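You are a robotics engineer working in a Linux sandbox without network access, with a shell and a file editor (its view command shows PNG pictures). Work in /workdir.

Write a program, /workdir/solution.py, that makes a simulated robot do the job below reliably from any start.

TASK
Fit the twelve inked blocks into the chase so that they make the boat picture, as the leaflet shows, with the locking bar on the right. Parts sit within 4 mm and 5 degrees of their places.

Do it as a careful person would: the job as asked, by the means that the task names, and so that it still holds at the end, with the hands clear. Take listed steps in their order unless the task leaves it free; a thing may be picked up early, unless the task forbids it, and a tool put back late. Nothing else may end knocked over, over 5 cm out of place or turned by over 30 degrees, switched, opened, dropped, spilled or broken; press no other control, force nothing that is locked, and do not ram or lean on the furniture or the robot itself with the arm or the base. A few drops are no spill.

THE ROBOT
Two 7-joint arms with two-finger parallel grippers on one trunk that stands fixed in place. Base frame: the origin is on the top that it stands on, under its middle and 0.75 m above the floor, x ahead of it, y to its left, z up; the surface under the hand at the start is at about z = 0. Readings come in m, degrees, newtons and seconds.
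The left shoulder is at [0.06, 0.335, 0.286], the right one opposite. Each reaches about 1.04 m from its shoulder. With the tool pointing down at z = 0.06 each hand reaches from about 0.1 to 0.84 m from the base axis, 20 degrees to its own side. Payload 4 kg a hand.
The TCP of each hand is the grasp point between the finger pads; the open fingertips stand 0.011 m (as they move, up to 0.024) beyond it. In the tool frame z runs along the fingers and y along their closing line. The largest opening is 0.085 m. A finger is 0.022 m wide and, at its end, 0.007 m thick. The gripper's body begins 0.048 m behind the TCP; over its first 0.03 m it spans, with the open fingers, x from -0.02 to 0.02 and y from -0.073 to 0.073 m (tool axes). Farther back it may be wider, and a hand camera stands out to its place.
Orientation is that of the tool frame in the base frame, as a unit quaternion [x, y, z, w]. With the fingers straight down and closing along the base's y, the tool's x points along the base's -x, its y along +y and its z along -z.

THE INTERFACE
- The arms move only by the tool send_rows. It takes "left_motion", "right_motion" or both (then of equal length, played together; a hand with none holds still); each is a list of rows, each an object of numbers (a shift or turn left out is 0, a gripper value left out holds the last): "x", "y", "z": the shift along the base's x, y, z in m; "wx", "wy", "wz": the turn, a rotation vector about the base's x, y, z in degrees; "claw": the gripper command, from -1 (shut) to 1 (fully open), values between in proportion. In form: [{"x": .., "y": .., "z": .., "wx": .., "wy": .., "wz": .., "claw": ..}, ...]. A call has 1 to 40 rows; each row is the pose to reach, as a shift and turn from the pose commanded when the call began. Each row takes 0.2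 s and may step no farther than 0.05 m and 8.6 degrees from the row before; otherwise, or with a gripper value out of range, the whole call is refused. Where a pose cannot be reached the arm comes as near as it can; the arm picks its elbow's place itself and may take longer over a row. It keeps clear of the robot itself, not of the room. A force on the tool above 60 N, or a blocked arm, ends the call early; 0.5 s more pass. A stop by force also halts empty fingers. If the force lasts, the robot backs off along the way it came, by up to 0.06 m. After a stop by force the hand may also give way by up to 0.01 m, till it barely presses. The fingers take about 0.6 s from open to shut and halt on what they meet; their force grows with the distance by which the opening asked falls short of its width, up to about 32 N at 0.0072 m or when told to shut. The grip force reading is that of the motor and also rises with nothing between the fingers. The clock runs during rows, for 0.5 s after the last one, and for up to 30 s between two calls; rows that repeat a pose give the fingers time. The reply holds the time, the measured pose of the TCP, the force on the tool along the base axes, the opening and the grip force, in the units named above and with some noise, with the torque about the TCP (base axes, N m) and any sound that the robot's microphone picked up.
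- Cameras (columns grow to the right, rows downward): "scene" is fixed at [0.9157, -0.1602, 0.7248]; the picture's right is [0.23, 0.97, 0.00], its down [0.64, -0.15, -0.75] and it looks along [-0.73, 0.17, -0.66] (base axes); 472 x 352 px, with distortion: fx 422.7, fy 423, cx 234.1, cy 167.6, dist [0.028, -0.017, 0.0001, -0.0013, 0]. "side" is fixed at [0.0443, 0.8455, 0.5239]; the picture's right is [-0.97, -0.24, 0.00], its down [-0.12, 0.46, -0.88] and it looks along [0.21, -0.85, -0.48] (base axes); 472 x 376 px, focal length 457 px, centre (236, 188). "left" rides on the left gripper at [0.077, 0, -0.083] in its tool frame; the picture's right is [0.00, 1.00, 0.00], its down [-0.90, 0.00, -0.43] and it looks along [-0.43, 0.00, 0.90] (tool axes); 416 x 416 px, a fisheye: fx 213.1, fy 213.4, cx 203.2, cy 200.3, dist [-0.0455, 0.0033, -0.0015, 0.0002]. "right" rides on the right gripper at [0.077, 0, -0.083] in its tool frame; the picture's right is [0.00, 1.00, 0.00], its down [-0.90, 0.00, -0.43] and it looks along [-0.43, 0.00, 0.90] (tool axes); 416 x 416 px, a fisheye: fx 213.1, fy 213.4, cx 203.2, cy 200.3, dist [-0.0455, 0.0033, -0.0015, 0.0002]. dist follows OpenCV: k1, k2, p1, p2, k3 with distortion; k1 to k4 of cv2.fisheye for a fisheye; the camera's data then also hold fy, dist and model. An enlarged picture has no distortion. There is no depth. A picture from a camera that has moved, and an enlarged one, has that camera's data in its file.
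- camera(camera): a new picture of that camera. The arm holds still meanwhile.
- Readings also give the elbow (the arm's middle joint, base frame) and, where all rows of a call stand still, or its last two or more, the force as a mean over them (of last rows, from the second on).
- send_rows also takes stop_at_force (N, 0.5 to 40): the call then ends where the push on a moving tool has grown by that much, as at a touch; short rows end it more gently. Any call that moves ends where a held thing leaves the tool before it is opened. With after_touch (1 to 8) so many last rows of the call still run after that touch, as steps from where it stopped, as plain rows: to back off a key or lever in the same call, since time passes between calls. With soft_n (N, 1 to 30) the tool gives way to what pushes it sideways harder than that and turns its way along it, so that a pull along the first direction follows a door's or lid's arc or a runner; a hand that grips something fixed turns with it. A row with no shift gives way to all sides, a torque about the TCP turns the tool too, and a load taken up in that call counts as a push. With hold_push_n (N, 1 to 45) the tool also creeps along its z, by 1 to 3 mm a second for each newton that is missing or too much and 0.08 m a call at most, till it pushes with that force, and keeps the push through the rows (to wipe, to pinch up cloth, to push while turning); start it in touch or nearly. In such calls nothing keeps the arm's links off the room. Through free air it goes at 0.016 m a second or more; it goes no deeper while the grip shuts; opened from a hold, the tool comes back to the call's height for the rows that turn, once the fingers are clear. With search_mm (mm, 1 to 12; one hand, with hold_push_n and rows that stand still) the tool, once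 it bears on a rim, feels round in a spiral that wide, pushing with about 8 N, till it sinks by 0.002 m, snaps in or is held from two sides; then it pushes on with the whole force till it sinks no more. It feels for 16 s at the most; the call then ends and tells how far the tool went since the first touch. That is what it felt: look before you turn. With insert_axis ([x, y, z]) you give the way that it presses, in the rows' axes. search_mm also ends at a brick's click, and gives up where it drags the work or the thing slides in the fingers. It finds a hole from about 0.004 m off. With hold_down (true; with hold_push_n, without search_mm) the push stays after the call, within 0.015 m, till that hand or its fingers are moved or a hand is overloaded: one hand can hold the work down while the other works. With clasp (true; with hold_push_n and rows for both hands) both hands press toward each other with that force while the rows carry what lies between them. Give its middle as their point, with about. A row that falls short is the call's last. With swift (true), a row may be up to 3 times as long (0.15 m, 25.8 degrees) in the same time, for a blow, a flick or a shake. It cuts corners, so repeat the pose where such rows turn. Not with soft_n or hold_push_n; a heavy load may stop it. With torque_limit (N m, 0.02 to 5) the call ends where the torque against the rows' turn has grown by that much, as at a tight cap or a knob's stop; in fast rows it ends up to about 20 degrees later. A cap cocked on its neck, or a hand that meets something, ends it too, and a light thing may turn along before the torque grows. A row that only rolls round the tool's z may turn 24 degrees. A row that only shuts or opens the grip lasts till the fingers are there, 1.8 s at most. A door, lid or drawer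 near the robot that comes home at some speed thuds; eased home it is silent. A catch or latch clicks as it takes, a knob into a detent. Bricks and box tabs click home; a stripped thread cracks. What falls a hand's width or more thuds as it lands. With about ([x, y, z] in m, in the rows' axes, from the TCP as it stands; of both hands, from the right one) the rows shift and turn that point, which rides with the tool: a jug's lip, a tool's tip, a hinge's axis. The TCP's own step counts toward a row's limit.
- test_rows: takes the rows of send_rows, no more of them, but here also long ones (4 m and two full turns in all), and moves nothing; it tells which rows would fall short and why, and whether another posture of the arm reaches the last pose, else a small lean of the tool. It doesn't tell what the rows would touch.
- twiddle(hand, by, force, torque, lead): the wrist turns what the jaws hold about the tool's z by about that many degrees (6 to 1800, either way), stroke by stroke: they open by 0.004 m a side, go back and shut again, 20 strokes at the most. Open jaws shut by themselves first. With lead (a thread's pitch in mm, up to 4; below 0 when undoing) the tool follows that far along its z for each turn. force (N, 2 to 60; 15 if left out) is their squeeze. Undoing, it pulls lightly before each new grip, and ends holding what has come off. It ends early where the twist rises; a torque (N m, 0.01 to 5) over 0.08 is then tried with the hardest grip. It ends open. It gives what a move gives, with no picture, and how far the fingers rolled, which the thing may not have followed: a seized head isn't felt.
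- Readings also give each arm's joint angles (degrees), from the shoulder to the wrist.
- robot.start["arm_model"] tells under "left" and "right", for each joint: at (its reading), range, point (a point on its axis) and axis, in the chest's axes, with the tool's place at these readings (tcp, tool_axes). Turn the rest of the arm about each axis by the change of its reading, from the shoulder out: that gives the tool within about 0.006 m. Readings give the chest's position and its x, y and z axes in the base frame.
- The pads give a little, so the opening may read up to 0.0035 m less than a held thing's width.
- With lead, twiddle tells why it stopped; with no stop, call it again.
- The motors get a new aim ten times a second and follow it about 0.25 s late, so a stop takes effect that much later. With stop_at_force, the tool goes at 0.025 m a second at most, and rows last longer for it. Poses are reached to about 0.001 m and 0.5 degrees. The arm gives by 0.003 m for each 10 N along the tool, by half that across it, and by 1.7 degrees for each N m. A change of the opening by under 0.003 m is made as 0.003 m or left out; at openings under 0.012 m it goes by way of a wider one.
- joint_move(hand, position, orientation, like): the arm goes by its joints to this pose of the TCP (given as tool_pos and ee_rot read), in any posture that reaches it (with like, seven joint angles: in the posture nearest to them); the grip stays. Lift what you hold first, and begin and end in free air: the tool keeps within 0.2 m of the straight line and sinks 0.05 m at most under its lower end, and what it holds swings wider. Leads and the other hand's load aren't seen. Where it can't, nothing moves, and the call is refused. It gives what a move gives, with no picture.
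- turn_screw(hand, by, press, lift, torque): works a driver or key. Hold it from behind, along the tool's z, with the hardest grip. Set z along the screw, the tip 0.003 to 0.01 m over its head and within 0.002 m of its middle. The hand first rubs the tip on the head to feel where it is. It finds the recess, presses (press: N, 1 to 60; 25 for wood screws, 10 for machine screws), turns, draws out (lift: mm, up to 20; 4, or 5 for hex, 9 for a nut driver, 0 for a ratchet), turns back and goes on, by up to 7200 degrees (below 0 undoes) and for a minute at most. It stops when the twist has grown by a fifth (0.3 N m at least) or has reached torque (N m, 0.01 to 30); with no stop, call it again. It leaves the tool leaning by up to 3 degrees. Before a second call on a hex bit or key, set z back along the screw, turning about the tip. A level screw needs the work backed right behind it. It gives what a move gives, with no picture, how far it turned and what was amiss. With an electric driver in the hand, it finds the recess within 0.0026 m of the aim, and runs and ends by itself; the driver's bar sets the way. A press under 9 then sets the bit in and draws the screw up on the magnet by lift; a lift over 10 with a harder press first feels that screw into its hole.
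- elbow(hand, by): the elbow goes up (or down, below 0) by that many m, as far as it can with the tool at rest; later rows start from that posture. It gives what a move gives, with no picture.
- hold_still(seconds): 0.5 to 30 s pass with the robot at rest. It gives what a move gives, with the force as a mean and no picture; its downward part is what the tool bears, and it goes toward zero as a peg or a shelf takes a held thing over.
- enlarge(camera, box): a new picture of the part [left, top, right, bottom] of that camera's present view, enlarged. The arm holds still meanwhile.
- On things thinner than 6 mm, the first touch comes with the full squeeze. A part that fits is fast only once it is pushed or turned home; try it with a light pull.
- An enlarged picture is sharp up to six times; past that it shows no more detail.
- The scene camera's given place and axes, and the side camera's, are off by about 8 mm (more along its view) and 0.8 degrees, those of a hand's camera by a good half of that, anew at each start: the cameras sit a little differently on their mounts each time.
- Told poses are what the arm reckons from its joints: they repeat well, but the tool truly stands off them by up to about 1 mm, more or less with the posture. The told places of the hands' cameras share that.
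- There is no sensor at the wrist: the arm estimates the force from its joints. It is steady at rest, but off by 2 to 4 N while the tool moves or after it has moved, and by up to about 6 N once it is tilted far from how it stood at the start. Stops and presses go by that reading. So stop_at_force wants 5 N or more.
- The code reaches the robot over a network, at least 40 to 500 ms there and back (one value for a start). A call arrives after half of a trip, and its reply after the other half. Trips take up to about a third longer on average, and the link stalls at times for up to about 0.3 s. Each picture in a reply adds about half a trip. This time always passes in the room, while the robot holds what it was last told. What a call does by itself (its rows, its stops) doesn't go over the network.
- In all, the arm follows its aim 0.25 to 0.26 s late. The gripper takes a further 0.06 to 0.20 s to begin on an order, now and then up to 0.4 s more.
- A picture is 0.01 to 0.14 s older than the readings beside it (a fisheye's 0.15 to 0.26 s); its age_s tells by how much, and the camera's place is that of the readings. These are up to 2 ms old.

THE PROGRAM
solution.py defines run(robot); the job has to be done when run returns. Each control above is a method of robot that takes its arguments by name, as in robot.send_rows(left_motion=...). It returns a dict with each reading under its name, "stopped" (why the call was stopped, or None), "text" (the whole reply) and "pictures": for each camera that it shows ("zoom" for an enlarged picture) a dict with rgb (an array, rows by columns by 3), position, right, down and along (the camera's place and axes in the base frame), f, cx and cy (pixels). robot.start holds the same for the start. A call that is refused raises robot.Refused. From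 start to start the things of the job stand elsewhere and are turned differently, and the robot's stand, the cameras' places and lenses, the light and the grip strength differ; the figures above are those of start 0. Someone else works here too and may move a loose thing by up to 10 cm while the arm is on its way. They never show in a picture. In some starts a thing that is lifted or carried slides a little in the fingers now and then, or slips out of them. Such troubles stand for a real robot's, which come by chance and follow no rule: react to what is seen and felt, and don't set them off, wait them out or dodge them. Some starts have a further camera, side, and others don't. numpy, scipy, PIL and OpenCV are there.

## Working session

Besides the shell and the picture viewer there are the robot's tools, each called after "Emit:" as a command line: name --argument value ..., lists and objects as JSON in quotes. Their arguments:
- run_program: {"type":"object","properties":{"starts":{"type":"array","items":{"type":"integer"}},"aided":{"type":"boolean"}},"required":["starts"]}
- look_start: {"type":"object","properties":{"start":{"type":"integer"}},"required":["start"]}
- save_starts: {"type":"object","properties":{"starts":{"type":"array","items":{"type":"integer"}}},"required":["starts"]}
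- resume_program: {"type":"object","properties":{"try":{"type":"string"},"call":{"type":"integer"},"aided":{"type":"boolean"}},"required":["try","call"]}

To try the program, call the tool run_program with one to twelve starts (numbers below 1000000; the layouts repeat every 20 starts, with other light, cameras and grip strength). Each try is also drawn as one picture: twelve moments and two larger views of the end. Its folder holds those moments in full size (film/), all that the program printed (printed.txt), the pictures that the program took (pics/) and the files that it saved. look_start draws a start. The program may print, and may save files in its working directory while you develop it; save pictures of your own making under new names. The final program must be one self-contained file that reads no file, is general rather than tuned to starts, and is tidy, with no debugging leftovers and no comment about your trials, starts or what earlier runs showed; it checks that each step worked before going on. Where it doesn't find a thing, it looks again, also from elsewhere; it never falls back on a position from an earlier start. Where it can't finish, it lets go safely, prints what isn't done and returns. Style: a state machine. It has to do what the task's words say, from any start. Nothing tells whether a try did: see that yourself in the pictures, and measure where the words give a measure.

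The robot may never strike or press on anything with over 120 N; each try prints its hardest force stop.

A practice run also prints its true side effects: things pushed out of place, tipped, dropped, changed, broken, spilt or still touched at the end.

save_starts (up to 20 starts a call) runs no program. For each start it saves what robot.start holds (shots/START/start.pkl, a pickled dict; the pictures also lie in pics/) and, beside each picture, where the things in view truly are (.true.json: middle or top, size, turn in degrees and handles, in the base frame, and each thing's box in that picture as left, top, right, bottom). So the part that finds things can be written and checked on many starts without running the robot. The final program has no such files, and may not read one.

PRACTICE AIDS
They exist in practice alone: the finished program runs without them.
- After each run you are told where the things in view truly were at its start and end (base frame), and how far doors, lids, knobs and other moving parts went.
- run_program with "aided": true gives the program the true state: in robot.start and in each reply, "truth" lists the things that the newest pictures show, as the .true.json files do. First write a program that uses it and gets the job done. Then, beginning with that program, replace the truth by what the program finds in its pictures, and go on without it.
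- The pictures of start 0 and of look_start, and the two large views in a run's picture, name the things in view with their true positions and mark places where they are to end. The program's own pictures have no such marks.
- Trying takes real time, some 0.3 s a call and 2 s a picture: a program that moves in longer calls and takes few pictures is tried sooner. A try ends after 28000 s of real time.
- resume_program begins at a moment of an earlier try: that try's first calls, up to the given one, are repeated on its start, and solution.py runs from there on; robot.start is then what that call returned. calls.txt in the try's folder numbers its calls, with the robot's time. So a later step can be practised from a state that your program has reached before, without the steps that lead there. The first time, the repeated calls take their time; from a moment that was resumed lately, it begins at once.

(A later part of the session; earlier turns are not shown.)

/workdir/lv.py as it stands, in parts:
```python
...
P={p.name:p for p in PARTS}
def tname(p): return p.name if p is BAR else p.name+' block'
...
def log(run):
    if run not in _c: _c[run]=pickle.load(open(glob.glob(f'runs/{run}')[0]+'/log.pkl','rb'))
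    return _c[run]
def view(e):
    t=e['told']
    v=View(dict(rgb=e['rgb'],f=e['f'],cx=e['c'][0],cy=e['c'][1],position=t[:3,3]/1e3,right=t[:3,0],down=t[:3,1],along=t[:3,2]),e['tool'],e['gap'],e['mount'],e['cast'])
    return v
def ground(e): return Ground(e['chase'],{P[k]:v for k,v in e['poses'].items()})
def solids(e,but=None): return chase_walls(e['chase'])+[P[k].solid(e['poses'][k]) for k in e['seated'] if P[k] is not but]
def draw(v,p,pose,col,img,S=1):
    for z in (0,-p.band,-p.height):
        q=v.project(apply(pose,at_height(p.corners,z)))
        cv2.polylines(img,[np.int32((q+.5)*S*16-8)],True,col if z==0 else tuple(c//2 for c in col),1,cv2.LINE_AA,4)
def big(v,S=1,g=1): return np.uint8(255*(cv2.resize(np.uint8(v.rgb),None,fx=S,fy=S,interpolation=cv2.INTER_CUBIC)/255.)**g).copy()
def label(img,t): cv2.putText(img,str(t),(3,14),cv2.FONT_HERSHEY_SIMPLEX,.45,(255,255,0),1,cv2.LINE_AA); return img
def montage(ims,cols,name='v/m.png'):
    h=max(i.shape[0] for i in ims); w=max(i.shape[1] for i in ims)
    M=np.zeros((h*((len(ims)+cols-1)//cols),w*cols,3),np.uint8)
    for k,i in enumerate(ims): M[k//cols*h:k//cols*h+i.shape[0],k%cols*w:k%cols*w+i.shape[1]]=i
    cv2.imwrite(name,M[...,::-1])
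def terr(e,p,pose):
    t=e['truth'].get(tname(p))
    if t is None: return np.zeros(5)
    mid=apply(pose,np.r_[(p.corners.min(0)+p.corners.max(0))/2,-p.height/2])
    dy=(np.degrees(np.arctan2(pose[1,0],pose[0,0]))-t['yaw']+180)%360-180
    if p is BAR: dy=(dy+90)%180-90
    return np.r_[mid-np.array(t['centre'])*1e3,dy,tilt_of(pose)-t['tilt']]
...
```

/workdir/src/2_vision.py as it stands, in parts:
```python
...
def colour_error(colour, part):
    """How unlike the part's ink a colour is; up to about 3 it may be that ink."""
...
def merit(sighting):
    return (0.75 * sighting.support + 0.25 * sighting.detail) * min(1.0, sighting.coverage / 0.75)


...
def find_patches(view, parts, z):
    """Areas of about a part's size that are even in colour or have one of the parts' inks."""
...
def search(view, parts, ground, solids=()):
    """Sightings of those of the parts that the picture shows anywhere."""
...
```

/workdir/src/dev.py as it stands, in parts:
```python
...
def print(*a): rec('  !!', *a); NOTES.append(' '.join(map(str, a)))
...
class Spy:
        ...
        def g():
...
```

```bash
cd /workdir && python t7.py | cut -c1-330
```

```text
0 [275.  20.] | 13 | sea[ 316. -297.]t0 c7 lS lean[0. 0.] r0 ->[228.  95.] | wake[305. 418.]t0 c10 lM lean[-15.   0.] r0 ->[351. 404.] | headland[ 148. -170.]t13 c10 lM lean[  0. -13.] r0 ->[348. 320.] | cloud[215. 331.]t0 c8 rS lean[0. 0.] r0 ->[321. 100.] | gull[ 189. -342.]t0 c11 rM lean[-5. 25.] r0 ->[ 349. -352.]
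1 [275.  20.] | 13 | sea[ 304. -352.]t0 c10 rM lean[-15.   2.] r0 ->[ 351. -256.] | wake[312. 476.]t30 c11 lM lean[-7. -6.] r0 ->[351. 419.] | cloud[215. 331.]t0 c8 rS lean[0. 0.] r0 ->[321. 100.] | gull[ 193. -316.]t0 c9 lS lean[0. 0.] r0 ->[321.  -8.]
2 [225. -30.] | 13 | sea[ 306. -352.]t0 c10 rM lean[15.  3.] r0 ->[ 331. -324.] | wake[251. 329.]t0 c11 lM lean[-25.   4.] r0 ->[331. 261.] | headland[ 104. -207.]t17 c11 lM lean[  0. -17.] r0 ->[328. 270.] | gull[ 156. -431.]t0 c11 rM lean[19. 17.] r0 ->[ 329. -414.]
3 [275. 120.] | 13 | sea[ 303. -257.]t0 c10 rM lean[-11.  10.] r0 ->[ 321. -186.] | hull[391. 450.]t0 c9 lM lean[0. 0.] r0 ->[378. 420.] | jib[297. 320.]t0 c10 lM lean[14.  5.] r0 ->[352. 353.] | sail[213. 310.]t0 c6 rS lean[0. 0.] r0 ->[274. 110.] | cloud[215. 431.]t0 c10 lM lean[ 3. 15.] r0 ->[319. 444.]
4 [275. 120.] | 13 | hull[405. 462.]t0 c9 lM lean[0. 0.] r0 ->[378. 420.] | jib[298. 310.]t0 c8 rS lean[0. 0.] r0 ->[274. 146.] | sail[212. 310.]t0 c6 rS lean[0. 0.] r0 ->[274. 110.] | cloud[215. 431.]t0 c10 lM lean[ 3. 15.] r0 ->[319. 444.] | gull[ 141. -269.]t21 c12 lM lean[  0. -21.] r0 ->[227. -60.]
5 [275. -30.] | 13 | wake[309. 352.]t0 c10 lM lean[ 2. 15.] r0 ->[351. 354.] | dawn sky[ 443. -398.]t27 c11 rM lean[  4. -13.] r0 ->[ 379. -384.] | gull[ 179. -317.]t0 c6 lS lean[0. 0.] r0 ->[321. -58.]
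6 [275. 120.] | 13 | sea[ 306. -197.]t0 c8 rS lean[0. 0.] r0 ->[228. 195.] | hull[332. 443.]t0 c9 lM lean[0. 0.] r0 ->[348. 450.] | headland[ 138. -100.]t16 c9 lM lean[  0. -16.] r0 ->[ 229. -149.] | jib[317. 338.]t0 c10 lM lean[ 4. 15.] r0 ->[352. 413.] | sail[213. 310.]t0 c6 rS lean[0. 0.] r0 ->[274. 110.] | cloud[215. 431.]t0
7 [275.  20.] | 13 | wake[301. 379.]t0 c10 lM lean[-15.   3.] r0 ->[351. 374.] | headland[ 158. -206.]t19 c11 lM lean[  0. -19.] r0 ->[348. 320.] | cloud[215. 331.]t0 c8 rS lean[0. 0.] r0 ->[321. 100.] | gull[ 184. -320.]t0 c9 lS lean[0. 0.] r0 ->[321.  -8.]
8 [275. -30.] | 13 | sea[ 311. -355.]t0 c10 rM lean[10. 11.] r0 ->[ 321. -414.] | wake[299. 357.]t0 c10 lM lean[-14.   4.] r0 ->[351. 366.] | gull[ 173. -346.]t0 c12 lS lean[0. 0.] r0 ->[321. -58.]
9 [275.  20.] | 13 | sea[ 298. -306.]t0 c7 lS lean[0. 0.] r0 ->[228.  95.] | wake[286. 347.]t0 c10 lM lean[-14.   5.] r0 ->[351. 356.] | cloud[215. 331.]t0 c8 rS lean[0. 0.] r0 ->[321. 100.] | dawn sky[ 427. -385.]t0 c10 rM lean[ -1. -15.] r0 ->[ 379. -364.] | gull[ 183. -330.]t0 c7 lS lean[0. 0.] r0 ->[321.  -8.]
10 [275.  70.] | 13 | sea[ 341. -292.]t0 c7 rS lean[0. 0.] r0 ->[228. 145.] | wake[303. 405.]t0 c10 lM lean[ 5. 14.] r0 ->[321. 424.] | cloud[215. 381.]t0 c11 lM lean[ 4. 25.] r0 ->[319. 421.] | dawn sky[ 445. -312.]t20 c11 rM lean[  0. -20.] r0 ->[ 381. -320.] | gull[ 176. -329.]t0 c9 lS lean[0. 0.] r0 ->[321.  42.]
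11 [275. 120.] | 13 | hull[391. 450.]t0 c9 lM lean[0. 0.] r0 ->[378. 420.] | sail[213. 310.]t0 c6 rS lean[0. 0.] r0 ->[274. 110.] | cloud[215. 431.]t0 c10 lM lean[ 3. 15.] r0 ->[319. 444.] | dawn sky[ 445. -253.]t21 c9 rM lean[  0. -21.] r0 ->[ 379. -240.] | gull[ 153. -204.]t16 c10 lM lean[  0. -16.] r0 ->[227. -60.] | sun[438.
12 [275.  20.] | 13 | sea[ 308. -283.]t0 c8 lS lean[0. 0.] r0 ->[228.  95.] | wake[301. 379.]t0 c10 lM lean[-15.   3.] r0 ->[351. 374.] | cloud[215. 331.]t0 c8 rS lean[0. 0.] r0 ->[321. 100.] | gull[ 161. -268.]t21 c12 lM lean[  0. -21.] r0 ->[319. 197.]
13 [275.  20.] | 13 | wake[301. 379.]t0 c10 lM lean[-15.   3.] r0 ->[351. 374.] | cloud[215. 331.]t0 c8 rS lean[0. 0.] r0 ->[321. 100.] | gull[ 151. -381.]t20 c12 rM lean[31. -3.] r0 ->[ 349. -360.]
14 [275. 120.] | 13 | hull[364. 406.]t0 c9 lM lean[0. 0.] r0 ->[378. 420.] | headland[ 158. -120.]t19 c9 lM lean[  0. -19.] r0 ->[ 229. -149.] | jib[297. 320.]t0 c10 lM lean[14.  5.] r0 ->[352. 353.] | sail[212. 310.]t0 c6 rS lean[0. 0.] r0 ->[274. 110.] | cloud[215. 431.]t0 c10 lM lean[ 3. 15.] r0 ->[319. 444.]
15 [275.  20.] | 13 | sea[ 291. -317.]t0 c10 rM lean[ 3. 15.] r0 ->[ 351. -376.] | wake[301. 379.]t0 c10 lM lean[-15.   3.] r0 ->[351. 374.] | headland[ 159. -203.]t21 c10 lM lean[  0. -21.] r0 ->[378. 290.] | cloud[215. 331.]t0 c8 rS lean[0. 0.] r0 ->[321. 100.] | gull[ 157. -347.]t19 c15 lM lean[-14. -13.] r0 ->[319. 203.]
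16 [275. 120.] | 13 | hull[377. 409.]t0 c9 lM lean[0. 0.] r0 ->[348. 420.] | jib[297. 320.]t0 c10 lM lean[14.  5.] r0 ->[322. 443.] | sail[136. 250.]t17 c12 rM lean[  0. -17.] r0 ->[ 352. -178.] | cloud[215. 431.]t0 c10 lM lean[ 3. 15.] r0 ->[319. 444.]
17 [275. -80.] | 13 | sea[ 285. -381.]t0 c10 rM lean[-14.   5.] r0 ->[ 351. -344.] | wake[320. 373.]t20 c11 lM lean[6. 4.] r0 ->[351. 319.] | gull[ 174. -469.]t0 c11 rM lean[24. -8.] r0 ->[ 319. -482.]
18 [275.  20.] | 13 | sea[ 307. -361.]t0 c10 rM lean[ 6. 14.] r0 ->[ 381. -214.] | wake[302. 361.]t0 c10 lM lean[-10.  11.] r0 ->[351. 356.] | cloud[215. 331.]t0 c8 rS lean[0. 0.] r0 ->[321. 100.] | gull[ 155. -310.]t23 c14 lM lean[  0. -23.] r0 ->[319. 197.]
19 [275. 120.] | 13 | sea[ 299. -270.]t0 c10 rM lean[12.  9.] r0 ->[ 296. -152.] | hull[385. 463.]t0 c9 lM lean[0. 0.] r0 ->[378. 450.] | headland[143. -75.]t0 c7 rS lean[0. 0.] r0 ->[274. 191.] | jib[297. 320.]t0 c10 lM lean[14.  5.] r0 ->[352. 413.] | sail[213. 310.]t0 c6 rS lean[0. 0.] r0 ->[274. 110.] | cloud[215. 431.]t0 c1
```

Emit:
run_program --starts '[21,22,24,25,27,28,30,32,35,36,37,38]' --aided true

```text
start 21: the program ran to its end; ended at 639 s after 376 calls; force stops 0; side effects: none; picture: runs/008_start21/film.png
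truly, at the start (base frame, m): hull block middle [0.359, 0.355, 0.023], turned 55.0 degrees; sea block middle [0.303, -0.348, 0.023], turned 82.0 degrees; wake block middle [0.322, 0.476, 0.02], turned -163.0 degrees; dawn sky block middle [0.383, -0.364, 0.023], turned -172.0 degrees; headland block middle [0.208, -0.179, 0.023], turned 66.0 degrees; jib block middle [0.298, 0.225, 0.023], turned -70.0 degrees; locking bar middle [0.405, 0.02, 0.022], turned 0.0 degrees; sail block middle [0.214, 0.204, 0.023], turned -105.0 degrees; hill block middle [0.403, -0.149, 0.023], turned 164.0 degrees; cloud block middle [0.217, 0.33, 0.023], turned -10.0 degrees; topsail block middle [0.299, -0.17, 0.023], turned -170.0 degrees; sun block middle [0.376, 0.229, 0.023], turned -88.0 degrees; gull block middle [0.195, -0.318, 0.023], turned 101.0 degrees; woodcut leaflet middle [0.575, 0.0, 0.133], turned -92.0 degrees; napkin middle [0.562, 0.427, 0.018], its own corners [[0.598, 0.461, 0.001], [0.642, 0.378, 0.001], [0.567, 0.5, 0.001], [0.527, 0.52, 0.001]], 22% lying open; woodcut board middle [0.305, 0.02, 0.006], turned -90.0 degrees
truly, at the end (base frame, m): hull block middle [0.227, 0.031, 0.027], turned -90.0 degrees; sea block middle [0.227, 0.092, 0.027], turned -90.0 degrees; wake block middle [0.227, -0.03, 0.027], turned -90.0 degrees; dawn sky block middle [0.32, 0.062, 0.027], turned -90.0 degrees; headland block middle [0.273, 0.087, 0.027], turned -90.0 degrees; jib block middle [0.273, 0.053, 0.027], turned -90.0 degrees; locking bar middle [0.274, -0.07, 0.026], turned -90.0 degrees; sail block middle [0.273, 0.002, 0.027], turned -90.0 degrees; hill block middle [0.273, -0.031, 0.027], turned -90.0 degrees; cloud block middle [0.321, 0.098, 0.027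], turned -90.0 degrees; topsail block middle [0.319, 0.029, 0.027], turned -90.0 degrees; sun block middle [0.321, -0.039, 0.027], turned -90.0 degrees; gull block middle [0.32, -0.001, 0.027], turned -90.0 degrees; napkin middle [0.562, 0.427, 0.018], its own corners [[0.598, 0.461, 0.001], [0.642, 0.378, 0.001], [0.567, 0.5, 0.001], [0.527, 0.52, 0.001]], 22% lying open
2 notes; ['All parts are in the chase.'] real 873

start 22: the program ran to its end; ended at 589 s after 339 calls; force stops 0; side effects: none; picture: runs/008_start22/film.png
truly, at the start (base frame, m): hull block middle [0.34, 0.299, 0.023], turned -82.0 degrees; sea block middle [0.304, -0.349, 0.023], turned 103.0 degrees; wake block middle [0.249, 0.325, 0.023], turned 80.0 degrees; dawn sky block middle [0.363, -0.428, 0.023], turned -147.0 degrees; headland block middle [0.112, -0.207, 0.021], turned 17.0 degrees; jib block middle [0.27, 0.183, 0.023], turned -162.0 degrees; locking bar middle [0.349, -0.064, 0.022], turned 180.0 degrees; sail block middle [0.164, 0.154, 0.023], turned -105.0 degrees; hill block middle [0.35, -0.227, 0.023], turned -108.0 degrees; cloud block middle [0.167, 0.28, 0.023], turned -10.0 degrees; topsail block middle [0.249, -0.22, 0.023], turned -170.0 degrees; sun block middle [0.37, 0.085, 0.023], turned 176.0 degrees; gull block middle [0.159, -0.432, 0.023], turned 132.0 degrees; woodcut leaflet middle [0.525, 0.065, 0.133], turned -87.0 degrees; woodcut board middle [0.255, -0.03, 0.006], turned -90.0 degrees; printing chase middle [0.225, -0.03, 0.019], turned -90.0 degrees
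truly, at the end (base frame, m): hull block middle [0.177, -0.019, 0.027], turned -90.0 degrees; sea block middle [0.177, 0.042, 0.027], turned -90.0 degrees; wake block middle [0.177, -0.08, 0.027], turned -90.0 degrees; dawn sky block middle [0.269, 0.011, 0.027], turned -90.0 degrees; headland block middle [0.223, 0.037, 0.027], turned -90.0 degrees; jib block middle [0.223, 0.003, 0.027], turned -90.0 degrees; locking bar middle [0.224, -0.118, 0.026], turned 90.0 degrees; sail block middle [0.223, -0.045, 0.027], turned -90.0 degrees; hill block middle [0.223, -0.079, 0.027], turned -90.0 degrees; cloud block middle [0.27, 0.048, 0.027], turned -89.0 degrees; topsail block middle [0.269, -0.022, 0.027], turned -90.0 degrees; sun block middle [0.27, -0.09, 0.027], turned -90.0 degrees; gull block middle [0.269, -0.052, 0.027], turned -90.0 degrees; napkin middle [0.512, 0.377, 0.018], its own corners [[0.548, 0.411, 0.001], [0.592, 0.328, 0.001], [0.517, 0.45, 0.001], [0.477, 0.47, 0.001]], 22% lying open
0 notes; ['All parts are in the chase.'] real 815

start 24: the program ran to its end; ended at 201 s after 87 calls; force stops 0; side effects: none; picture: runs/008_start24/film.png
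truly, at the start (base frame, m): hull block middle [0.404, 0.462, 0.023], turned -126.0 degrees; sea block middle [0.302, -0.234, 0.023], turned -65.0 degrees; wake block middle [0.288, 0.529, 0.023], turned -11.0 degrees; dawn sky block middle [0.408, -0.191, 0.023], turned 59.0 degrees; headland block middle [0.212, -0.08, 0.023], turned -100.0 degrees; jib block middle [0.293, 0.311, 0.023], turned 9.0 degrees; locking bar middle [0.432, 0.06, 0.022], turned 15.0 degrees; sail block middle [0.214, 0.304, 0.023], turned -105.0 degrees; hill block middle [0.418, -0.076, 0.023], turned 62.0 degrees; cloud block middle [0.217, 0.43, 0.023], turned -10.0 degrees; topsail block middle [0.299, -0.07, 0.023], turned -170.0 degrees; sun block middle [0.369, 0.287, 0.023], turned 10.0 degrees; gull block middle [0.148, -0.269, 0.017], turned 179.0 degrees; printing chase middle [0.275, 0.12, 0.019], turned -90.0 degrees; woodcut board middle [0.305, 0.12, 0.006], turned -90.0 degrees; napkin middle [0.562, 0.527, 0.018], its own corners [[0.598, 0.561, 0.001], [0.642, 0.478, 0.001], [0.567, 0.6, 0.001], [0.527, 0.62, 0.001]], 22% lying open
truly, at the end (base frame, m): hull block middle [0.404, 0.462, 0.023], turned -126.0 degrees; sea block middle [0.255, -0.014, 0.038], turned -179.0 degrees; wake block middle [0.288, 0.529, 0.023], turned -11.0 degrees; dawn sky block middle [0.408, -0.191, 0.023], turned 59.0 degrees; headland block middle [0.212, -0.08, 0.023], turned -100.0 degrees; jib block middle [0.293, 0.311, 0.023], turned 9.0 degrees; locking bar middle [0.432, 0.06, 0.022], turned 15.0 degrees; sail block middle [0.214, 0.304, 0.023], turned -105.0 degrees; hill block middle [0.418, -0.076, 0.023], turned 62.0 degrees; cloud block middle [0.217, 0.43, 0.023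], turned -10.0 degrees; topsail block middle [0.299, -0.07, 0.023], turned -170.0 degrees; sun block middle [0.369, 0.287, 0.023], turned 10.0 degrees; gull block middle [0.148, -0.269, 0.017], turned 179.0 degrees; napkin middle [0.562, 0.527, 0.018], its own corners [[0.598, 0.561, 0.001], [0.642, 0.478, 0.001], [0.567, 0.6, 0.001], [0.527, 0.62, 0.001]], 22% lying open
2 notes; ['Not done: sea, hull, wake, headland, jib, sail, hill, cloud, dawn sky, topsail, gull, sun, locking bar'] real 292

start 25: the program ran to its end; ended at 575 s after 315 calls; force stops 0; side effects: none; picture: runs/008_start25/film.png
truly, at the start (base frame, m): hull block middle [0.39, 0.299, 0.023], turned -82.0 degrees; sea block middle [0.352, -0.401, 0.023], turned 118.0 degrees; wake block middle [0.305, 0.354, 0.023], turned -7.0 degrees; dawn sky block middle [0.449, -0.396, 0.02], turned 89.0 degrees; headland block middle [0.178, -0.215, 0.023], turned 14.0 degrees; jib block middle [0.298, 0.175, 0.023], turned -70.0 degrees; locking bar middle [0.405, -0.03, 0.022], turned 0.0 degrees; sail block middle [0.214, 0.154, 0.023], turned -105.0 degrees; hill block middle [0.403, -0.205, 0.023], turned -142.0 degrees; cloud block middle [0.217, 0.28, 0.023], turned -10.0 degrees; topsail block middle [0.299, -0.22, 0.023], turned -170.0 degrees; sun block middle [0.409, 0.176, 0.023], turned -85.0 degrees; gull block middle [0.18, -0.314, 0.023], turned -141.0 degrees; woodcut leaflet middle [0.578, -0.06, 0.133], turned -95.0 degrees; printing chase middle [0.275, -0.03, 0.019], turned -90.0 degrees; woodcut board middle [0.305, -0.03, 0.006], turned -90.0 degrees
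truly, at the end (base frame, m): hull block middle [0.228, -0.019, 0.027], turned -90.0 degrees; sea block middle [0.227, 0.042, 0.027], turned -90.0 degrees; wake block middle [0.227, -0.08, 0.027], turned -90.0 degrees; dawn sky block middle [0.32, 0.012, 0.027], turned -90.0 degrees; headland block middle [0.273, 0.037, 0.027], turned -90.0 degrees; jib block middle [0.273, 0.003, 0.027], turned -90.0 degrees; locking bar middle [0.274, -0.118, 0.026], turned -90.0 degrees; sail block middle [0.273, -0.045, 0.027], turned -90.0 degrees; hill block middle [0.273, -0.079, 0.027], turned -90.0 degrees; cloud block middle [0.32, 0.048, 0.027], turned -90.0 degrees; topsail block middle [0.32, -0.021, 0.027], turned -90.0 degrees; sun block middle [0.32, -0.089, 0.027], turned -90.0 degrees; gull block middle [0.32, -0.051, 0.027], turned -90.0 degrees; napkin middle [0.562, 0.377, 0.018], its own corners [[0.598, 0.411, 0.001], [0.642, 0.328, 0.001], [0.567, 0.45, 0.001], [0.527, 0.47, 0.001]], 22% lying open
0 notes; ['All parts are in the chase.'] real 792

start 27: the program ran to its end; ended at 678 s after 359 calls; force stops 0; side effects: none; picture: runs/008_start27/film.png
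truly, at the start (base frame, m): hull block middle [0.375, 0.367, 0.023], turned -101.0 degrees; sea block middle [0.306, -0.281, 0.023], turned -113.0 degrees; wake block middle [0.299, 0.375, 0.023], turned 80.0 degrees; dawn sky block middle [0.424, -0.348, 0.023], turned 27.0 degrees; headland block middle [0.165, -0.209, 0.022], turned -19.0 degrees; jib block middle [0.298, 0.225, 0.023], turned -70.0 degrees; locking bar middle [0.4, 0.069, 0.022], turned 19.0 degrees; sail block middle [0.214, 0.204, 0.023], turned -105.0 degrees; hill block middle [0.388, -0.169, 0.023], turned -75.0 degrees; cloud block middle [0.217, 0.33, 0.023], turned -10.0 degrees; topsail block middle [0.308, -0.145, 0.023], turned 79.0 degrees; sun block middle [0.41, 0.228, 0.023], turned 18.0 degrees; gull block middle [0.187, -0.321, 0.023], turned 127.0 degrees; woodcut leaflet middle [0.579, -0.058, 0.133], turned -85.0 degrees; woodcut board middle [0.305, 0.02, 0.006], turned -90.0 degrees; printing chase middle [0.275, 0.02, 0.019], turned -90.0 degrees
truly, at the end (base frame, m): hull block middle [0.227, 0.031, 0.027], turned -90.0 degrees; sea block middle [0.227, 0.092, 0.027], turned -90.0 degrees; wake block middle [0.227, -0.031, 0.027], turned -90.0 degrees; dawn sky block middle [0.32, 0.062, 0.027], turned -89.0 degrees; headland block middle [0.273, 0.087, 0.027], turned -90.0 degrees; jib block middle [0.273, 0.053, 0.027], turned -90.0 degrees; locking bar middle [0.275, -0.068, 0.026], turned 90.0 degrees; sail block middle [0.273, 0.005, 0.027], turned -90.0 degrees; hill block middle [0.273, -0.029, 0.027], turned -90.0 degrees; cloud block middle [0.32, 0.098, 0.027], turned -89.0 degrees; topsail block middle [0.319, 0.03, 0.027], turned -89.0 degrees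; sun block middle [0.32, -0.04, 0.027], turned -90.0 degrees; gull block middle [0.32, -0.002, 0.027], turned -90.0 degrees; napkin middle [0.562, 0.427, 0.018], its own corners [[0.598, 0.461, 0.001], [0.642, 0.378, 0.001], [0.567, 0.5, 0.001], [0.527, 0.52, 0.001]], 22% lying open
6 notes; ['All parts are in the chase.'] real 937

start 28: the program ran to its end; ended at 542 s after 333 calls; force stops 0; side effects: none; picture: runs/008_start28/film.png
truly, at the start (base frame, m): hull block middle [0.39, 0.299, 0.023], turned -82.0 degrees; sea block middle [0.307, -0.354, 0.023], turned 140.0 degrees; wake block middle [0.302, 0.361, 0.023], turned -106.0 degrees; dawn sky block middle [0.397, -0.342, 0.023], turned 111.0 degrees; headland block middle [0.183, -0.204, 0.023], turned 153.0 degrees; jib block middle [0.35, 0.157, 0.023], turned 46.0 degrees; locking bar middle [0.405, -0.03, 0.022], turned 0.0 degrees; sail block middle [0.214, 0.154, 0.023], turned -105.0 degrees; hill block middle [0.411, -0.215, 0.023], turned -25.0 degrees; cloud block middle [0.217, 0.28, 0.023], turned -10.0 degrees; topsail block middle [0.299, -0.22, 0.023], turned -170.0 degrees; sun block middle [0.403, 0.075, 0.023], turned 94.0 degrees; gull block middle [0.175, -0.348, 0.023], turned 112.0 degrees; woodcut leaflet middle [0.583, -0.051, 0.133], turned -89.0 degrees; napkin middle [0.562, 0.377, 0.018], its own corners [[0.598, 0.411, 0.001], [0.642, 0.328, 0.001], [0.567, 0.45, 0.001], [0.527, 0.47, 0.001]], 22% lying open; woodcut board middle [0.305, -0.03, 0.006], turned -90.0 degrees
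truly, at the end (base frame, m): hull block middle [0.227, -0.019, 0.027], turned -90.0 degrees; sea block middle [0.227, 0.042, 0.027], turned -90.0 degrees; wake block middle [0.227, -0.08, 0.027], turned -90.0 degrees; dawn sky block middle [0.319, 0.012, 0.027], turned -90.0 degrees; headland block middle [0.273, 0.037, 0.027], turned -90.0 degrees; jib block middle [0.273, 0.003, 0.027], turned -90.0 degrees; locking bar middle [0.275, -0.118, 0.026], turned -90.0 degrees; sail block middle [0.273, -0.045, 0.027], turned -90.0 degrees; hill block middle [0.273, -0.079, 0.027], turned -90.0 degrees; cloud block middle [0.319, 0.048, 0.027], turned -90.0 degrees; topsail block middle [0.319, -0.021, 0.027], turned -90.0 degrees; sun block middle [0.32, -0.089, 0.027], turned -90.0 degrees; gull block middle [0.32, -0.051, 0.027], turned -90.0 degrees; napkin middle [0.562, 0.377, 0.018], its own corners [[0.598, 0.411, 0.001], [0.642, 0.328, 0.001], [0.567, 0.45, 0.001], [0.527, 0.47, 0.001]], 22% lying open
0 notes; ['All parts are in the chase.'] real 777

start 30: the program ran to its end; ended at 380 s after 203 calls; force stops 0; side effects: none; picture: runs/008_start30/film.png
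truly, at the start (base frame, m): hull block middle [0.396, 0.469, 0.023], turned 119.0 degrees; sea block middle [0.345, -0.29, 0.023], turned 6.0 degrees; wake block middle [0.299, 0.408, 0.023], turned -18.0 degrees; dawn sky block middle [0.449, -0.309, 0.02], turned 115.0 degrees; headland block middle [0.204, -0.163, 0.023], turned 31.0 degrees; jib block middle [0.298, 0.275, 0.023], turned -70.0 degrees; locking bar middle [0.405, 0.07, 0.022], turned 0.0 degrees; sail block middle [0.214, 0.254, 0.023], turned -105.0 degrees; hill block middle [0.388, -0.119, 0.023], turned -75.0 degrees; cloud block middle [0.217, 0.38, 0.023], turned -10.0 degrees; topsail block middle [0.299, -0.12, 0.023], turned -170.0 degrees; sun block middle [0.406, 0.235, 0.023], turned -118.0 degrees; gull block middle [0.176, -0.332, 0.023], turned 61.0 degrees; woodcut leaflet middle [0.583, 0.174, 0.133], turned -88.0 degrees; woodcut board middle [0.305, 0.07, 0.006], turned -90.0 degrees; printing chase middle [0.275, 0.07, 0.019], turned -90.0 degrees
truly, at the end (base frame, m): hull block middle [0.227, 0.08, 0.027], turned -90.0 degrees; sea block middle [0.227, 0.141, 0.027], turned -90.0 degrees; wake block middle [0.227, 0.017, 0.027], turned -90.0 degrees; dawn sky block middle [0.45, -0.309, 0.02], turned 115.0 degrees; headland block middle [0.275, 0.136, 0.027], turned -90.0 degrees; jib block middle [0.274, 0.103, 0.027], turned -90.0 degrees; locking bar middle [0.405, 0.07, 0.022], turned 0.0 degrees; sail block middle [0.301, 0.011, 0.027], turned 180.0 degrees; hill block middle [0.388, -0.119, 0.023], turned -75.0 degrees; cloud block middle [0.217, 0.38, 0.023], turned -10.0 degrees; topsail block middle [0.299, -0.12, 0.023], turned -170.0 degrees; sun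 block middle [0.406, 0.235, 0.023], turned -118.0 degrees; gull block middle [0.176, -0.332, 0.023], turned 61.0 degrees; napkin middle [0.562, 0.477, 0.018], its own corners [[0.598, 0.511, 0.001], [0.642, 0.428, 0.001], [0.567, 0.55, 0.001], [0.527, 0.57, 0.001]], 22% lying open
2 notes; ['Not done: sail, hill, cloud, dawn sky, topsail, gull, sun, locking bar'] real 566

start 32: the program ran to its end; ended at 639 s after 331 calls; force stops 0; side effects: none; picture: runs/008_start32/film.png
truly, at the start (base frame, m): hull block middle [0.39, 0.349, 0.023], turned -82.0 degrees; sea block middle [0.306, -0.279, 0.023], turned 82.0 degrees; wake block middle [0.299, 0.375, 0.023], turned 80.0 degrees; dawn sky block middle [0.401, -0.344, 0.023], turned 63.0 degrees; headland block middle [0.136, -0.178, 0.011], turned 61.0 degrees; jib block middle [0.298, 0.225, 0.023], turned -70.0 degrees; locking bar middle [0.439, 0.032, 0.022], turned 4.0 degrees; sail block middle [0.214, 0.204, 0.023], turned -105.0 degrees; hill block middle [0.405, -0.189, 0.023], turned -63.0 degrees; cloud block middle [0.217, 0.33, 0.023], turned -10.0 degrees; topsail block middle [0.3, -0.156, 0.023], turned 123.0 degrees; sun block middle [0.417, 0.188, 0.023], turned -25.0 degrees; gull block middle [0.164, -0.271, 0.022], turned 53.0 degrees; woodcut leaflet middle [0.579, -0.005, 0.133], turned -91.0 degrees; woodcut board middle [0.305, 0.02, 0.006], turned -90.0 degrees; printing chase middle [0.275, 0.02, 0.019], turned -90.0 degrees
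truly, at the end (base frame, m): hull block middle [0.227, 0.031, 0.027], turned -90.0 degrees; sea block middle [0.227, 0.092, 0.027], turned -90.0 degrees; wake block middle [0.227, -0.03, 0.027], turned -90.0 degrees; dawn sky block middle [0.32, 0.062, 0.027], turned -90.0 degrees; headland block middle [0.273, 0.086, 0.027], turned -90.0 degrees; jib block middle [0.273, 0.053, 0.027], turned -90.0 degrees; locking bar middle [0.274, -0.068, 0.026], turned 90.0 degrees; sail block middle [0.273, 0.004, 0.027], turned -90.0 degrees; hill block middle [0.273, -0.029, 0.027], turned -90.0 degrees; cloud block middle [0.32, 0.098, 0.027], turned -90.0 degrees; topsail block middle [0.319, 0.029, 0.027], turned -90.0 degrees; sun block middle [0.32, -0.039, 0.027], turned -90.0 degrees; gull block middle [0.32, -0.001, 0.027], turned -90.0 degrees; napkin middle [0.562, 0.427, 0.018], its own corners [[0.598, 0.461, 0.001], [0.642, 0.378, 0.001], [0.567, 0.5, 0.001], [0.527, 0.52, 0.001]], 22% lying open
0 notes; ['All parts are in the chase.'] real 863

start 35: the program ran to its end; ended at 560 s after 320 calls; force stops 0; side effects: none; picture: runs/008_start35/film.png
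truly, at the start (base frame, m): hull block middle [0.394, 0.373, 0.023], turned -126.0 degrees; sea block middle [0.295, -0.316, 0.023], turned -11.0 degrees; wake block middle [0.299, 0.375, 0.023], turned 80.0 degrees; dawn sky block middle [0.405, -0.27, 0.023], turned -123.0 degrees; headland block middle [0.167, -0.203, 0.023], turned 13.0 degrees; jib block middle [0.298, 0.225, 0.023], turned -70.0 degrees; locking bar middle [0.395, -0.035, 0.022], turned 179.0 degrees; sail block middle [0.214, 0.204, 0.023], turned -105.0 degrees; hill block middle [0.388, -0.169, 0.023], turned -75.0 degrees; cloud block middle [0.217, 0.33, 0.023], turned -10.0 degrees; topsail block middle [0.31, -0.162, 0.023], turned -63.0 degrees; sun block middle [0.428, 0.142, 0.023], turned 80.0 degrees; gull block middle [0.16, -0.344, 0.02], turned -112.0 degrees; woodcut leaflet middle [0.589, 0.02, 0.133], turned -89.0 degrees; napkin middle [0.562, 0.427, 0.018], its own corners [[0.598, 0.461, 0.001], [0.642, 0.378, 0.001], [0.567, 0.5, 0.001], [0.527, 0.52, 0.001]], 22% lying open; woodcut board middle [0.305, 0.02, 0.006], turned -90.0 degrees
truly, at the end (base frame, m): hull block middle [0.227, 0.031, 0.027], turned -90.0 degrees; sea block middle [0.227, 0.092, 0.027], turned -90.0 degrees; wake block middle [0.227, -0.032, 0.027], turned -90.0 degrees; dawn sky block middle [0.32, 0.053, 0.027], turned -92.0 degrees; headland block middle [0.273, 0.086, 0.027], turned -90.0 degrees; jib block middle [0.273, 0.053, 0.027], turned -90.0 degrees; locking bar middle [0.395, -0.035, 0.022], turned 179.0 degrees; sail block middle [0.273, 0.004, 0.027], turned -90.0 degrees; hill block middle [0.273, -0.03, 0.027], turned -88.0 degrees; cloud block middle [0.32, 0.089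, 0.027], turned -93.0 degrees; topsail block middle [0.32, 0.019, 0.027], turned -92.0 degrees; sun block middle [0.427, 0.142, 0.023], turned 80.0 degrees; gull block middle [0.158, -0.344, 0.02], turned -112.0 degrees; napkin middle [0.562, 0.427, 0.018], its own corners [[0.598, 0.461, 0.001], [0.642, 0.378, 0.001], [0.567, 0.5, 0.001], [0.527, 0.52, 0.001]], 22% lying open
2 notes; ['Not done: gull, sun, locking bar'] real 796

start 36: the program ran to its end; ended at 210 s after 86 calls; force stops 0; side effects: none; picture: runs/008_start36/film.png
truly, at the start (base frame, m): hull block middle [0.378, 0.407, 0.023], turned -8.0 degrees; sea block middle [0.302, -0.234, 0.023], turned -65.0 degrees; wake block middle [0.307, 0.505, 0.023], turned 84.0 degrees; dawn sky block middle [0.39, -0.278, 0.023], turned -103.0 degrees; headland block middle [0.198, -0.101, 0.023], turned 131.0 degrees; jib block middle [0.298, 0.325, 0.023], turned -70.0 degrees; locking bar middle [0.405, 0.12, 0.022], turned 0.0 degrees; sail block middle [0.143, 0.255, 0.018], turned 28.0 degrees; hill block middle [0.388, -0.069, 0.023], turned -75.0 degrees; cloud block middle [0.217, 0.43, 0.023], turned -10.0 degrees; topsail block middle [0.299, -0.07, 0.023], turned -170.0 degrees; sun block middle [0.387, 0.339, 0.023], turned 176.0 degrees; gull block middle [0.131, -0.246, 0.011], turned 22.0 degrees; printing chase middle [0.275, 0.12, 0.019], turned -90.0 degrees; woodcut board middle [0.305, 0.12, 0.006], turned -90.0 degrees; woodcut leaflet middle [0.558, 0.164, 0.133], turned -91.0 degrees
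truly, at the end (base frame, m): hull block middle [0.378, 0.407, 0.023], turned -8.0 degrees; sea block middle [0.228, -0.192, 0.023], turned -66.0 degrees; wake block middle [0.307, 0.505, 0.023], turned 84.0 degrees; dawn sky block middle [0.39, -0.278, 0.023], turned -103.0 degrees; headland block middle [0.198, -0.101, 0.023], turned 131.0 degrees; jib block middle [0.298, 0.325, 0.023], turned -70.0 degrees; locking bar middle [0.405, 0.12, 0.022], turned 0.0 degrees; sail block middle [0.143, 0.255, 0.018], turned 28.0 degrees; hill block middle [0.388, -0.069, 0.023], turned -75.0 degrees; cloud block middle [0.217, 0.43, 0.023], turned -10.0 degrees; topsail block middle [0.299, -0.07, 0.023], turned -170.0 degrees; sun block middle [0.387, 0.339, 0.023], turned 176.0 degrees; gull block middle [0.131, -0.246, 0.011], turned 22.0 degrees; napkin middle [0.562, 0.527, 0.018], its own corners [[0.598, 0.561, 0.001], [0.642, 0.478, 0.001], [0.567, 0.6, 0.001], [0.527, 0.62, 0.001]], 22% lying open
2 notes; ['Not done: sea, hull, wake, headland, jib, sail, hill, cloud, dawn sky, topsail, gull, sun, locking bar'] real 303

start 37: the program ran to its end; ended at 187 s after 81 calls; force stops 0; side effects: none; picture: runs/008_start37/film.png
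truly, at the start (base frame, m): hull block middle [0.384, 0.241, 0.023], turned 62.0 degrees; sea block middle [0.285, -0.385, 0.023], turned -111.0 degrees; wake block middle [0.328, 0.371, 0.02], turned 166.0 degrees; dawn sky block middle [0.383, -0.432, 0.023], turned 26.0 degrees; headland block middle [0.212, -0.28, 0.023], turned -100.0 degrees; jib block middle [0.298, 0.125, 0.023], turned -70.0 degrees; locking bar middle [0.405, -0.08, 0.022], turned 0.0 degrees; sail block middle [0.214, 0.104, 0.023], turned -105.0 degrees; hill block middle [0.411, -0.249, 0.023], turned 131.0 degrees; cloud block middle [0.217, 0.23, 0.023], turned -10.0 degrees; topsail block middle [0.299, -0.27, 0.023], turned -170.0 degrees; sun block middle [0.386, 0.112, 0.023], turned -115.0 degrees; gull block middle [0.174, -0.466, 0.023], turned -108.0 degrees; printing chase middle [0.275, -0.08, 0.019], turned -90.0 degrees; woodcut board middle [0.305, -0.08, 0.006], turned -90.0 degrees; woodcut leaflet middle [0.582, -0.093, 0.133], turned -93.0 degrees
truly, at the end (base frame, m): hull block middle [0.384, 0.241, 0.023], turned 62.0 degrees; sea block middle [0.285, -0.385, 0.023], turned -111.0 degrees; wake block middle [0.328, 0.372, 0.019], turned 166.0 degrees; dawn sky block middle [0.383, -0.432, 0.023], turned 26.0 degrees; headland block middle [0.212, -0.28, 0.023], turned -100.0 degrees; jib block middle [0.298, 0.125, 0.023], turned -70.0 degrees; locking bar middle [0.405, -0.08, 0.022], turned 0.0 degrees; sail block middle [0.214, 0.104, 0.023], turned -105.0 degrees; hill block middle [0.411, -0.249, 0.023], turned 131.0 degrees; cloud block middle [0.217, 0.23, 0.023], turned -10.0 degrees; topsail block middle [0.299, -0.27, 0.023], turned -170.0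 degrees; sun block middle [0.386, 0.112, 0.023], turned -115.0 degrees; gull block middle [0.174, -0.466, 0.023], turned -108.0 degrees; napkin middle [0.562, 0.327, 0.018], its own corners [[0.598, 0.361, 0.001], [0.642, 0.278, 0.001], [0.567, 0.4, 0.001], [0.527, 0.42, 0.001]], 22% lying open
4 notes; ['Not done: sea, hull, wake, headland, jib, sail, hill, cloud, dawn sky, topsail, gull, sun, locking bar'] real 226

start 38: the program ran to its end; ended at 318 s after 170 calls; force stops 0; side effects: none; picture: runs/008_start38/film.png
truly, at the start (base frame, m): hull block middle [0.39, 0.349, 0.023], turned -82.0 degrees; sea block middle [0.303, -0.361, 0.023], turned 158.0 degrees; wake block middle [0.306, 0.363, 0.023], turned -138.0 degrees; dawn sky block middle [0.389, -0.313, 0.023], turned -120.0 degrees; headland block middle [0.134, -0.17, 0.011], turned 109.0 degrees; jib block middle [0.298, 0.225, 0.023], turned -70.0 degrees; locking bar middle [0.405, 0.02, 0.022], turned 0.0 degrees; sail block middle [0.214, 0.204, 0.023], turned -105.0 degrees; hill block middle [0.421, -0.129, 0.023], turned -66.0 degrees; cloud block middle [0.217, 0.33, 0.023], turned -10.0 degrees; topsail block middle [0.299, -0.17, 0.023], turned -170.0 degrees; sun block middle [0.407, 0.156, 0.023], turned 145.0 degrees; gull block middle [0.162, -0.308, 0.021], turned -175.0 degrees; woodcut leaflet middle [0.585, -0.063, 0.133], turned -93.0 degrees; woodcut board middle [0.305, 0.02, 0.006], turned -90.0 degrees; napkin middle [0.562, 0.427, 0.018], its own corners [[0.598, 0.461, 0.001], [0.642, 0.378, 0.001], [0.567, 0.5, 0.001], [0.527, 0.52, 0.001]], 22% lying open
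truly, at the end (base frame, m): hull block middle [0.228, 0.03, 0.027], turned -90.0 degrees; sea block middle [0.227, 0.091, 0.027], turned -90.0 degrees; wake block middle [0.227, -0.031, 0.027], turned -90.0 degrees; dawn sky block middle [0.388, -0.313, 0.023], turned -120.0 degrees; headland block middle [0.142, -0.17, 0.017], turned 101.0 degrees; jib block middle [0.298, 0.225, 0.023], turned -70.0 degrees; locking bar middle [0.405, 0.02, 0.022], turned 0.0 degrees; sail block middle [0.214, 0.204, 0.023], turned -105.0 degrees; hill block middle [0.421, -0.129, 0.023], turned -66.0 degrees; cloud block middle [0.217, 0.33, 0.023], turned -10.0 degrees; topsail block middle [0.299, -0.17, 0.023], turned -170.0 degrees; sun block middle [0.407, 0.156, 0.023], turned 145.0 degrees; gull block middle [0.161, -0.308, 0.02], turned -176.0 degrees; napkin middle [0.562, 0.427, 0.018], its own corners [[0.598, 0.461, 0.001], [0.642, 0.378, 0.001], [0.567, 0.5, 0.001], [0.527, 0.52, 0.001]], 22% lying open
2 notes; ['Not done: headland, jib, sail, hill, cloud, dawn sky, topsail, gull, sun, locking bar'] real 463
```

```bash
cd /workdir; for s in 24 30 35 36 37 38; do echo == $s; grep -v " lag " runs/008_start$s/dev.txt | tail -9 | cut -c1-190; done
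```

```text
== 24
  104 #16 r grasp [sea] -> CARRY  q[37, 17, 18]
      STOP stopped in row 11 (right hand): the held thing left the tool; the comm
  106 #16 r carry [sea] TROUBLE at [260.8  -4.2  94.   -0.5  -0.1 -78.1] q [75.7, 29.2, 23.7, 116.2, -17.8, 38.5, 61.4]
  !! sea: stopped in row 11 (right hand): the held thing left the tool
  110 #16 r recover [sea] -> LOCATE  q[77, 23, 25]
  !! sea: not found
  196 #33 l locate [sea] -> FINISH  q[-8, 15, 38]
  !! Not done: sea, hull, wake, headland, jib, sail, hill, cloud, dawn sky, topsail, gull, sun, locking bar
  201 #33 l finish [sea] -> DONE  q[-14, 8, 29]
== 30
  264 #37 r grasp [sail] -> CARRY  q[79, 51, 9]
      STOP stopped in row 12 (right hand): the held thing left the tool; the comm
  267 #37 r carry [sail] TROUBLE at [273.6  59.   98.2   0.2  -0.1 -90. ] q [64.2, 33.0, 4.6, 104.4, -3.8, 42.5, 32.5]
  !! sail: stopped in row 12 (right hand): the held thing left the tool
  270 #37 r recover [sail] -> LOCATE  q[64, 28, 4]
  !! sail: not found
  375 #60 l locate [sail] -> FINISH  q[-57, 16, -30]
  !! Not done: sail, hill, cloud, dawn sky, topsail, gull, sun, locking bar
  380 #60 l finish [sail] -> DONE  q[-71, 11, -38]
== 35
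  464 #64 r plan [gull] -> APPROACH seating False grasp [ 326.5  110.9   54.4  -19.2  -18.7 -189.1] tw -68 goal tw -119 roll 0 w 45.7 open 60 q[46, 32, -18]
  471 #65 r approach [gull] -> GRASP merit 0.73 tilt 34 err [173.3 448.1  11.1 112.5  14.6] q[79, 47, 12]
  479 #65 r grasp [gull] TROUBLE at [ 332.6  113.7   62.7  -15.7  -14.1 -185.8] q [74.2, 50.3, 8.9, 80.4, 14.0, 60.0, -81.9]
  !! gull: the fingers did not shut on it
  483 #65 r recover [gull] -> LOCATE  q[74, 46, 8]
  !! gull: not found
  556 #85 l locate [gull] -> FINISH  q[-61, 14, -19]
  !! Not done: gull, sun, locking bar
  560 #85 l finish [gull] -> DONE  q[-65, 10, -30]
== 36
   79 #13 l calibrate [None] -> SURVEY mount [-1.9  0.1 -3.   0.1  0.3  0. ] chase [274.8 120.4  25.5  -0.   -0.  -90.1] cast [-0.3  0.7  0. ] q[63, 17, 13]
   92 #15 l survey [None] -> CHOOSE sea:0.89 hull:0.95 head:0.89 sail:0.65 hill:0.78 clou:0.94 dawn:0.86 tops:1.00 lock:0.97 gull:0.97 jib:0.96 sun:0.94 wake:0.97 q[2, 9, 42]
   97 #15 r plan [sea] -> APPROACH seating False grasp [ 301.8 -236.7   44.4   13.6    6.3  -65.2] tw 94 goal tw 66 roll 0 w 43.7 open 58 q[2, 10, 50]
  !! sea: not where it was
  102 #16 r approach [sea] -> LOCATE merit 0.89 tilt 0 err [ 73.  -42.9   0.2   0.8   0. ] q[8, 23, 6]
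  !! sea: not found
  202 #36 l locate [sea] -> FINISH  q[-21, 16, 50]
  !! Not done: sea, hull, wake, headland, jib, sail, hill, cloud, dawn sky, topsail, gull, sun, locking bar
  210 #36 l finish [sea] -> DONE  q[-13, 8, 31]
== 37
  !! setting up: the chase was not seen clearly
  148 #23 l recover [None] -> CALIBRATE  q[76, 30, 11]
      STOP stopped in row 7 (left hand): the force on the tool changed by as much
  175 #28 l calibrate [None] TROUBLE at [ 228.6 -100.9  153.5    0.1    0.   202.3] q [75.0, 30.0, 9.6, 96.8, -5.9, 53.8, -85.5]
  !! setting up: the chase was not seen clearly
  178 #28 l recover [None] -> CALIBRATE  q[75, 30, 9]
  178 #28 l calibrate [None] -> FINISH  q[75, 30, 9]
  !! Not done: sea, hull, wake, headland, jib, sail, hill, cloud, dawn sky, topsail, gull, sun, locking bar
  187 #28 l finish [None] -> DONE  q[-7, 8, 37]
== 38
  215 #30 l approach [headland] -> GRASP merit 0.95 tilt 0 err [-1.4  0.  -0.2 -0.3  0. ] q[71, 43, -16]
      STOP stopped in row 6 (left hand): the held thing left the tool; the comman
  221 #30 l grasp [headland] TROUBLE at [ 134.8 -174.6   93.6   -0.1   -0.2  108.7] q [71.0, 41.6, -17.2, 90.2, 14.9, 50.3, -22.4]
  !! headland: stopped in row 6 (left hand): the held thing left the tool
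  224 #30 l recover [headland] -> LOCATE  q[70, 38, -18]
  !! headland: not found
  314 #49 r locate [headland] -> FINISH  q[-2, 13, 19]
  !! Not done: headland, jib, sail, hill, cloud, dawn sky, topsail, gull, sun, locking bar
  318 #49 r finish [headland] -> DONE  q[-21, 8, 21]
```

```bash
cd /workdir && cat > t11.py <<'E'
from lv import *
ims=[]
for a in sys.argv[1:]:
    run,ns=a.split(':')
    for n in ns.split(','):
        e=log(run)[int(n)-1]; v=view(e); p=P[e['part']]; g=ground(e); sol=solids(e,p)
        f=search(v,[p],g,sol).get(p); img=big(v,1,.8)
        pat=find_patches(v,[p],g.board+22)
        print(run,n,'r',e['radius'],None if f is None else ('%.2f'%merit(f),np.array(f[1:]),terr(e,p,f.pose)), 'cast',e['cast'],'best colour',np.array(sorted(colour_error(q.colour,p) for q in pat)[:3]), 'tilt',e['truth'].get(tname(p),{}).get('tilt'))
        if f: draw(v,p,f.pose,(0,255,0),img)
        ims.append(label(img,f'{run} {n}'))
montage(ims,4)
E
python t11.py 008_start24:17,18 008_start30:38,39 008_start36:17,18 008_start38:31,32
```

```text
008_start24 17 r 170 None cast [-0.04  0.06  0.  ] best colour [0.71 3.64 3.64] tilt 90
008_start24 18 r 120 None cast [-0.04  0.06  0.  ] best colour [0.87 0.89 4.26] tilt 90
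008_start30 38 r 170 ('0.76', array([0.8 , 1.  , 0.63]), array([  -9.84, -129.29,  -12.09,    0.76, -150.57])) cast [-0.01  0.05  0.  ] best colour [2.07 2.08 2.09] tilt 180
008_start30 39 r 62.826968231550396 ('0.71', array([0.73, 1.  , 0.67]), array([   7.23, -119.81,    6.91, -103.58, -133.9 ])) cast [-0.01  0.05  0.  ] best colour [2.47 2.47 2.47] tilt 180
008_start36 17 r 170 ('0.98', array([0.99, 1.  , 0.94]), array([-0.58,  0.58,  0.17,  0.26,  0.  ])) cast [0. 0. 0.] best colour [0.57 4.03 4.04] tilt 0
008_start36 18 r 60.96869918751865 ('0.62', array([0.75, 0.6 , 0.88]), array([-1.03, -0.81,  0.17,  0.31,  0.  ])) cast [0. 0. 0.] best colour [1.48 1.64 1.81] tilt 0
008_start38 31 r 170 ('0.95', array([0.97, 1.  , 0.89]), array([-2.68, -4.96, -4.86, -0.1 ,  0.17])) cast [ 0.03 -0.05  0.  ] best colour [0.91 0.91 2.25] tilt 16
008_start38 32 r 66.89063630074304 None cast [ 0.03 -0.05  0.  ] best colour [0.69 0.69 0.79] tilt 16
```

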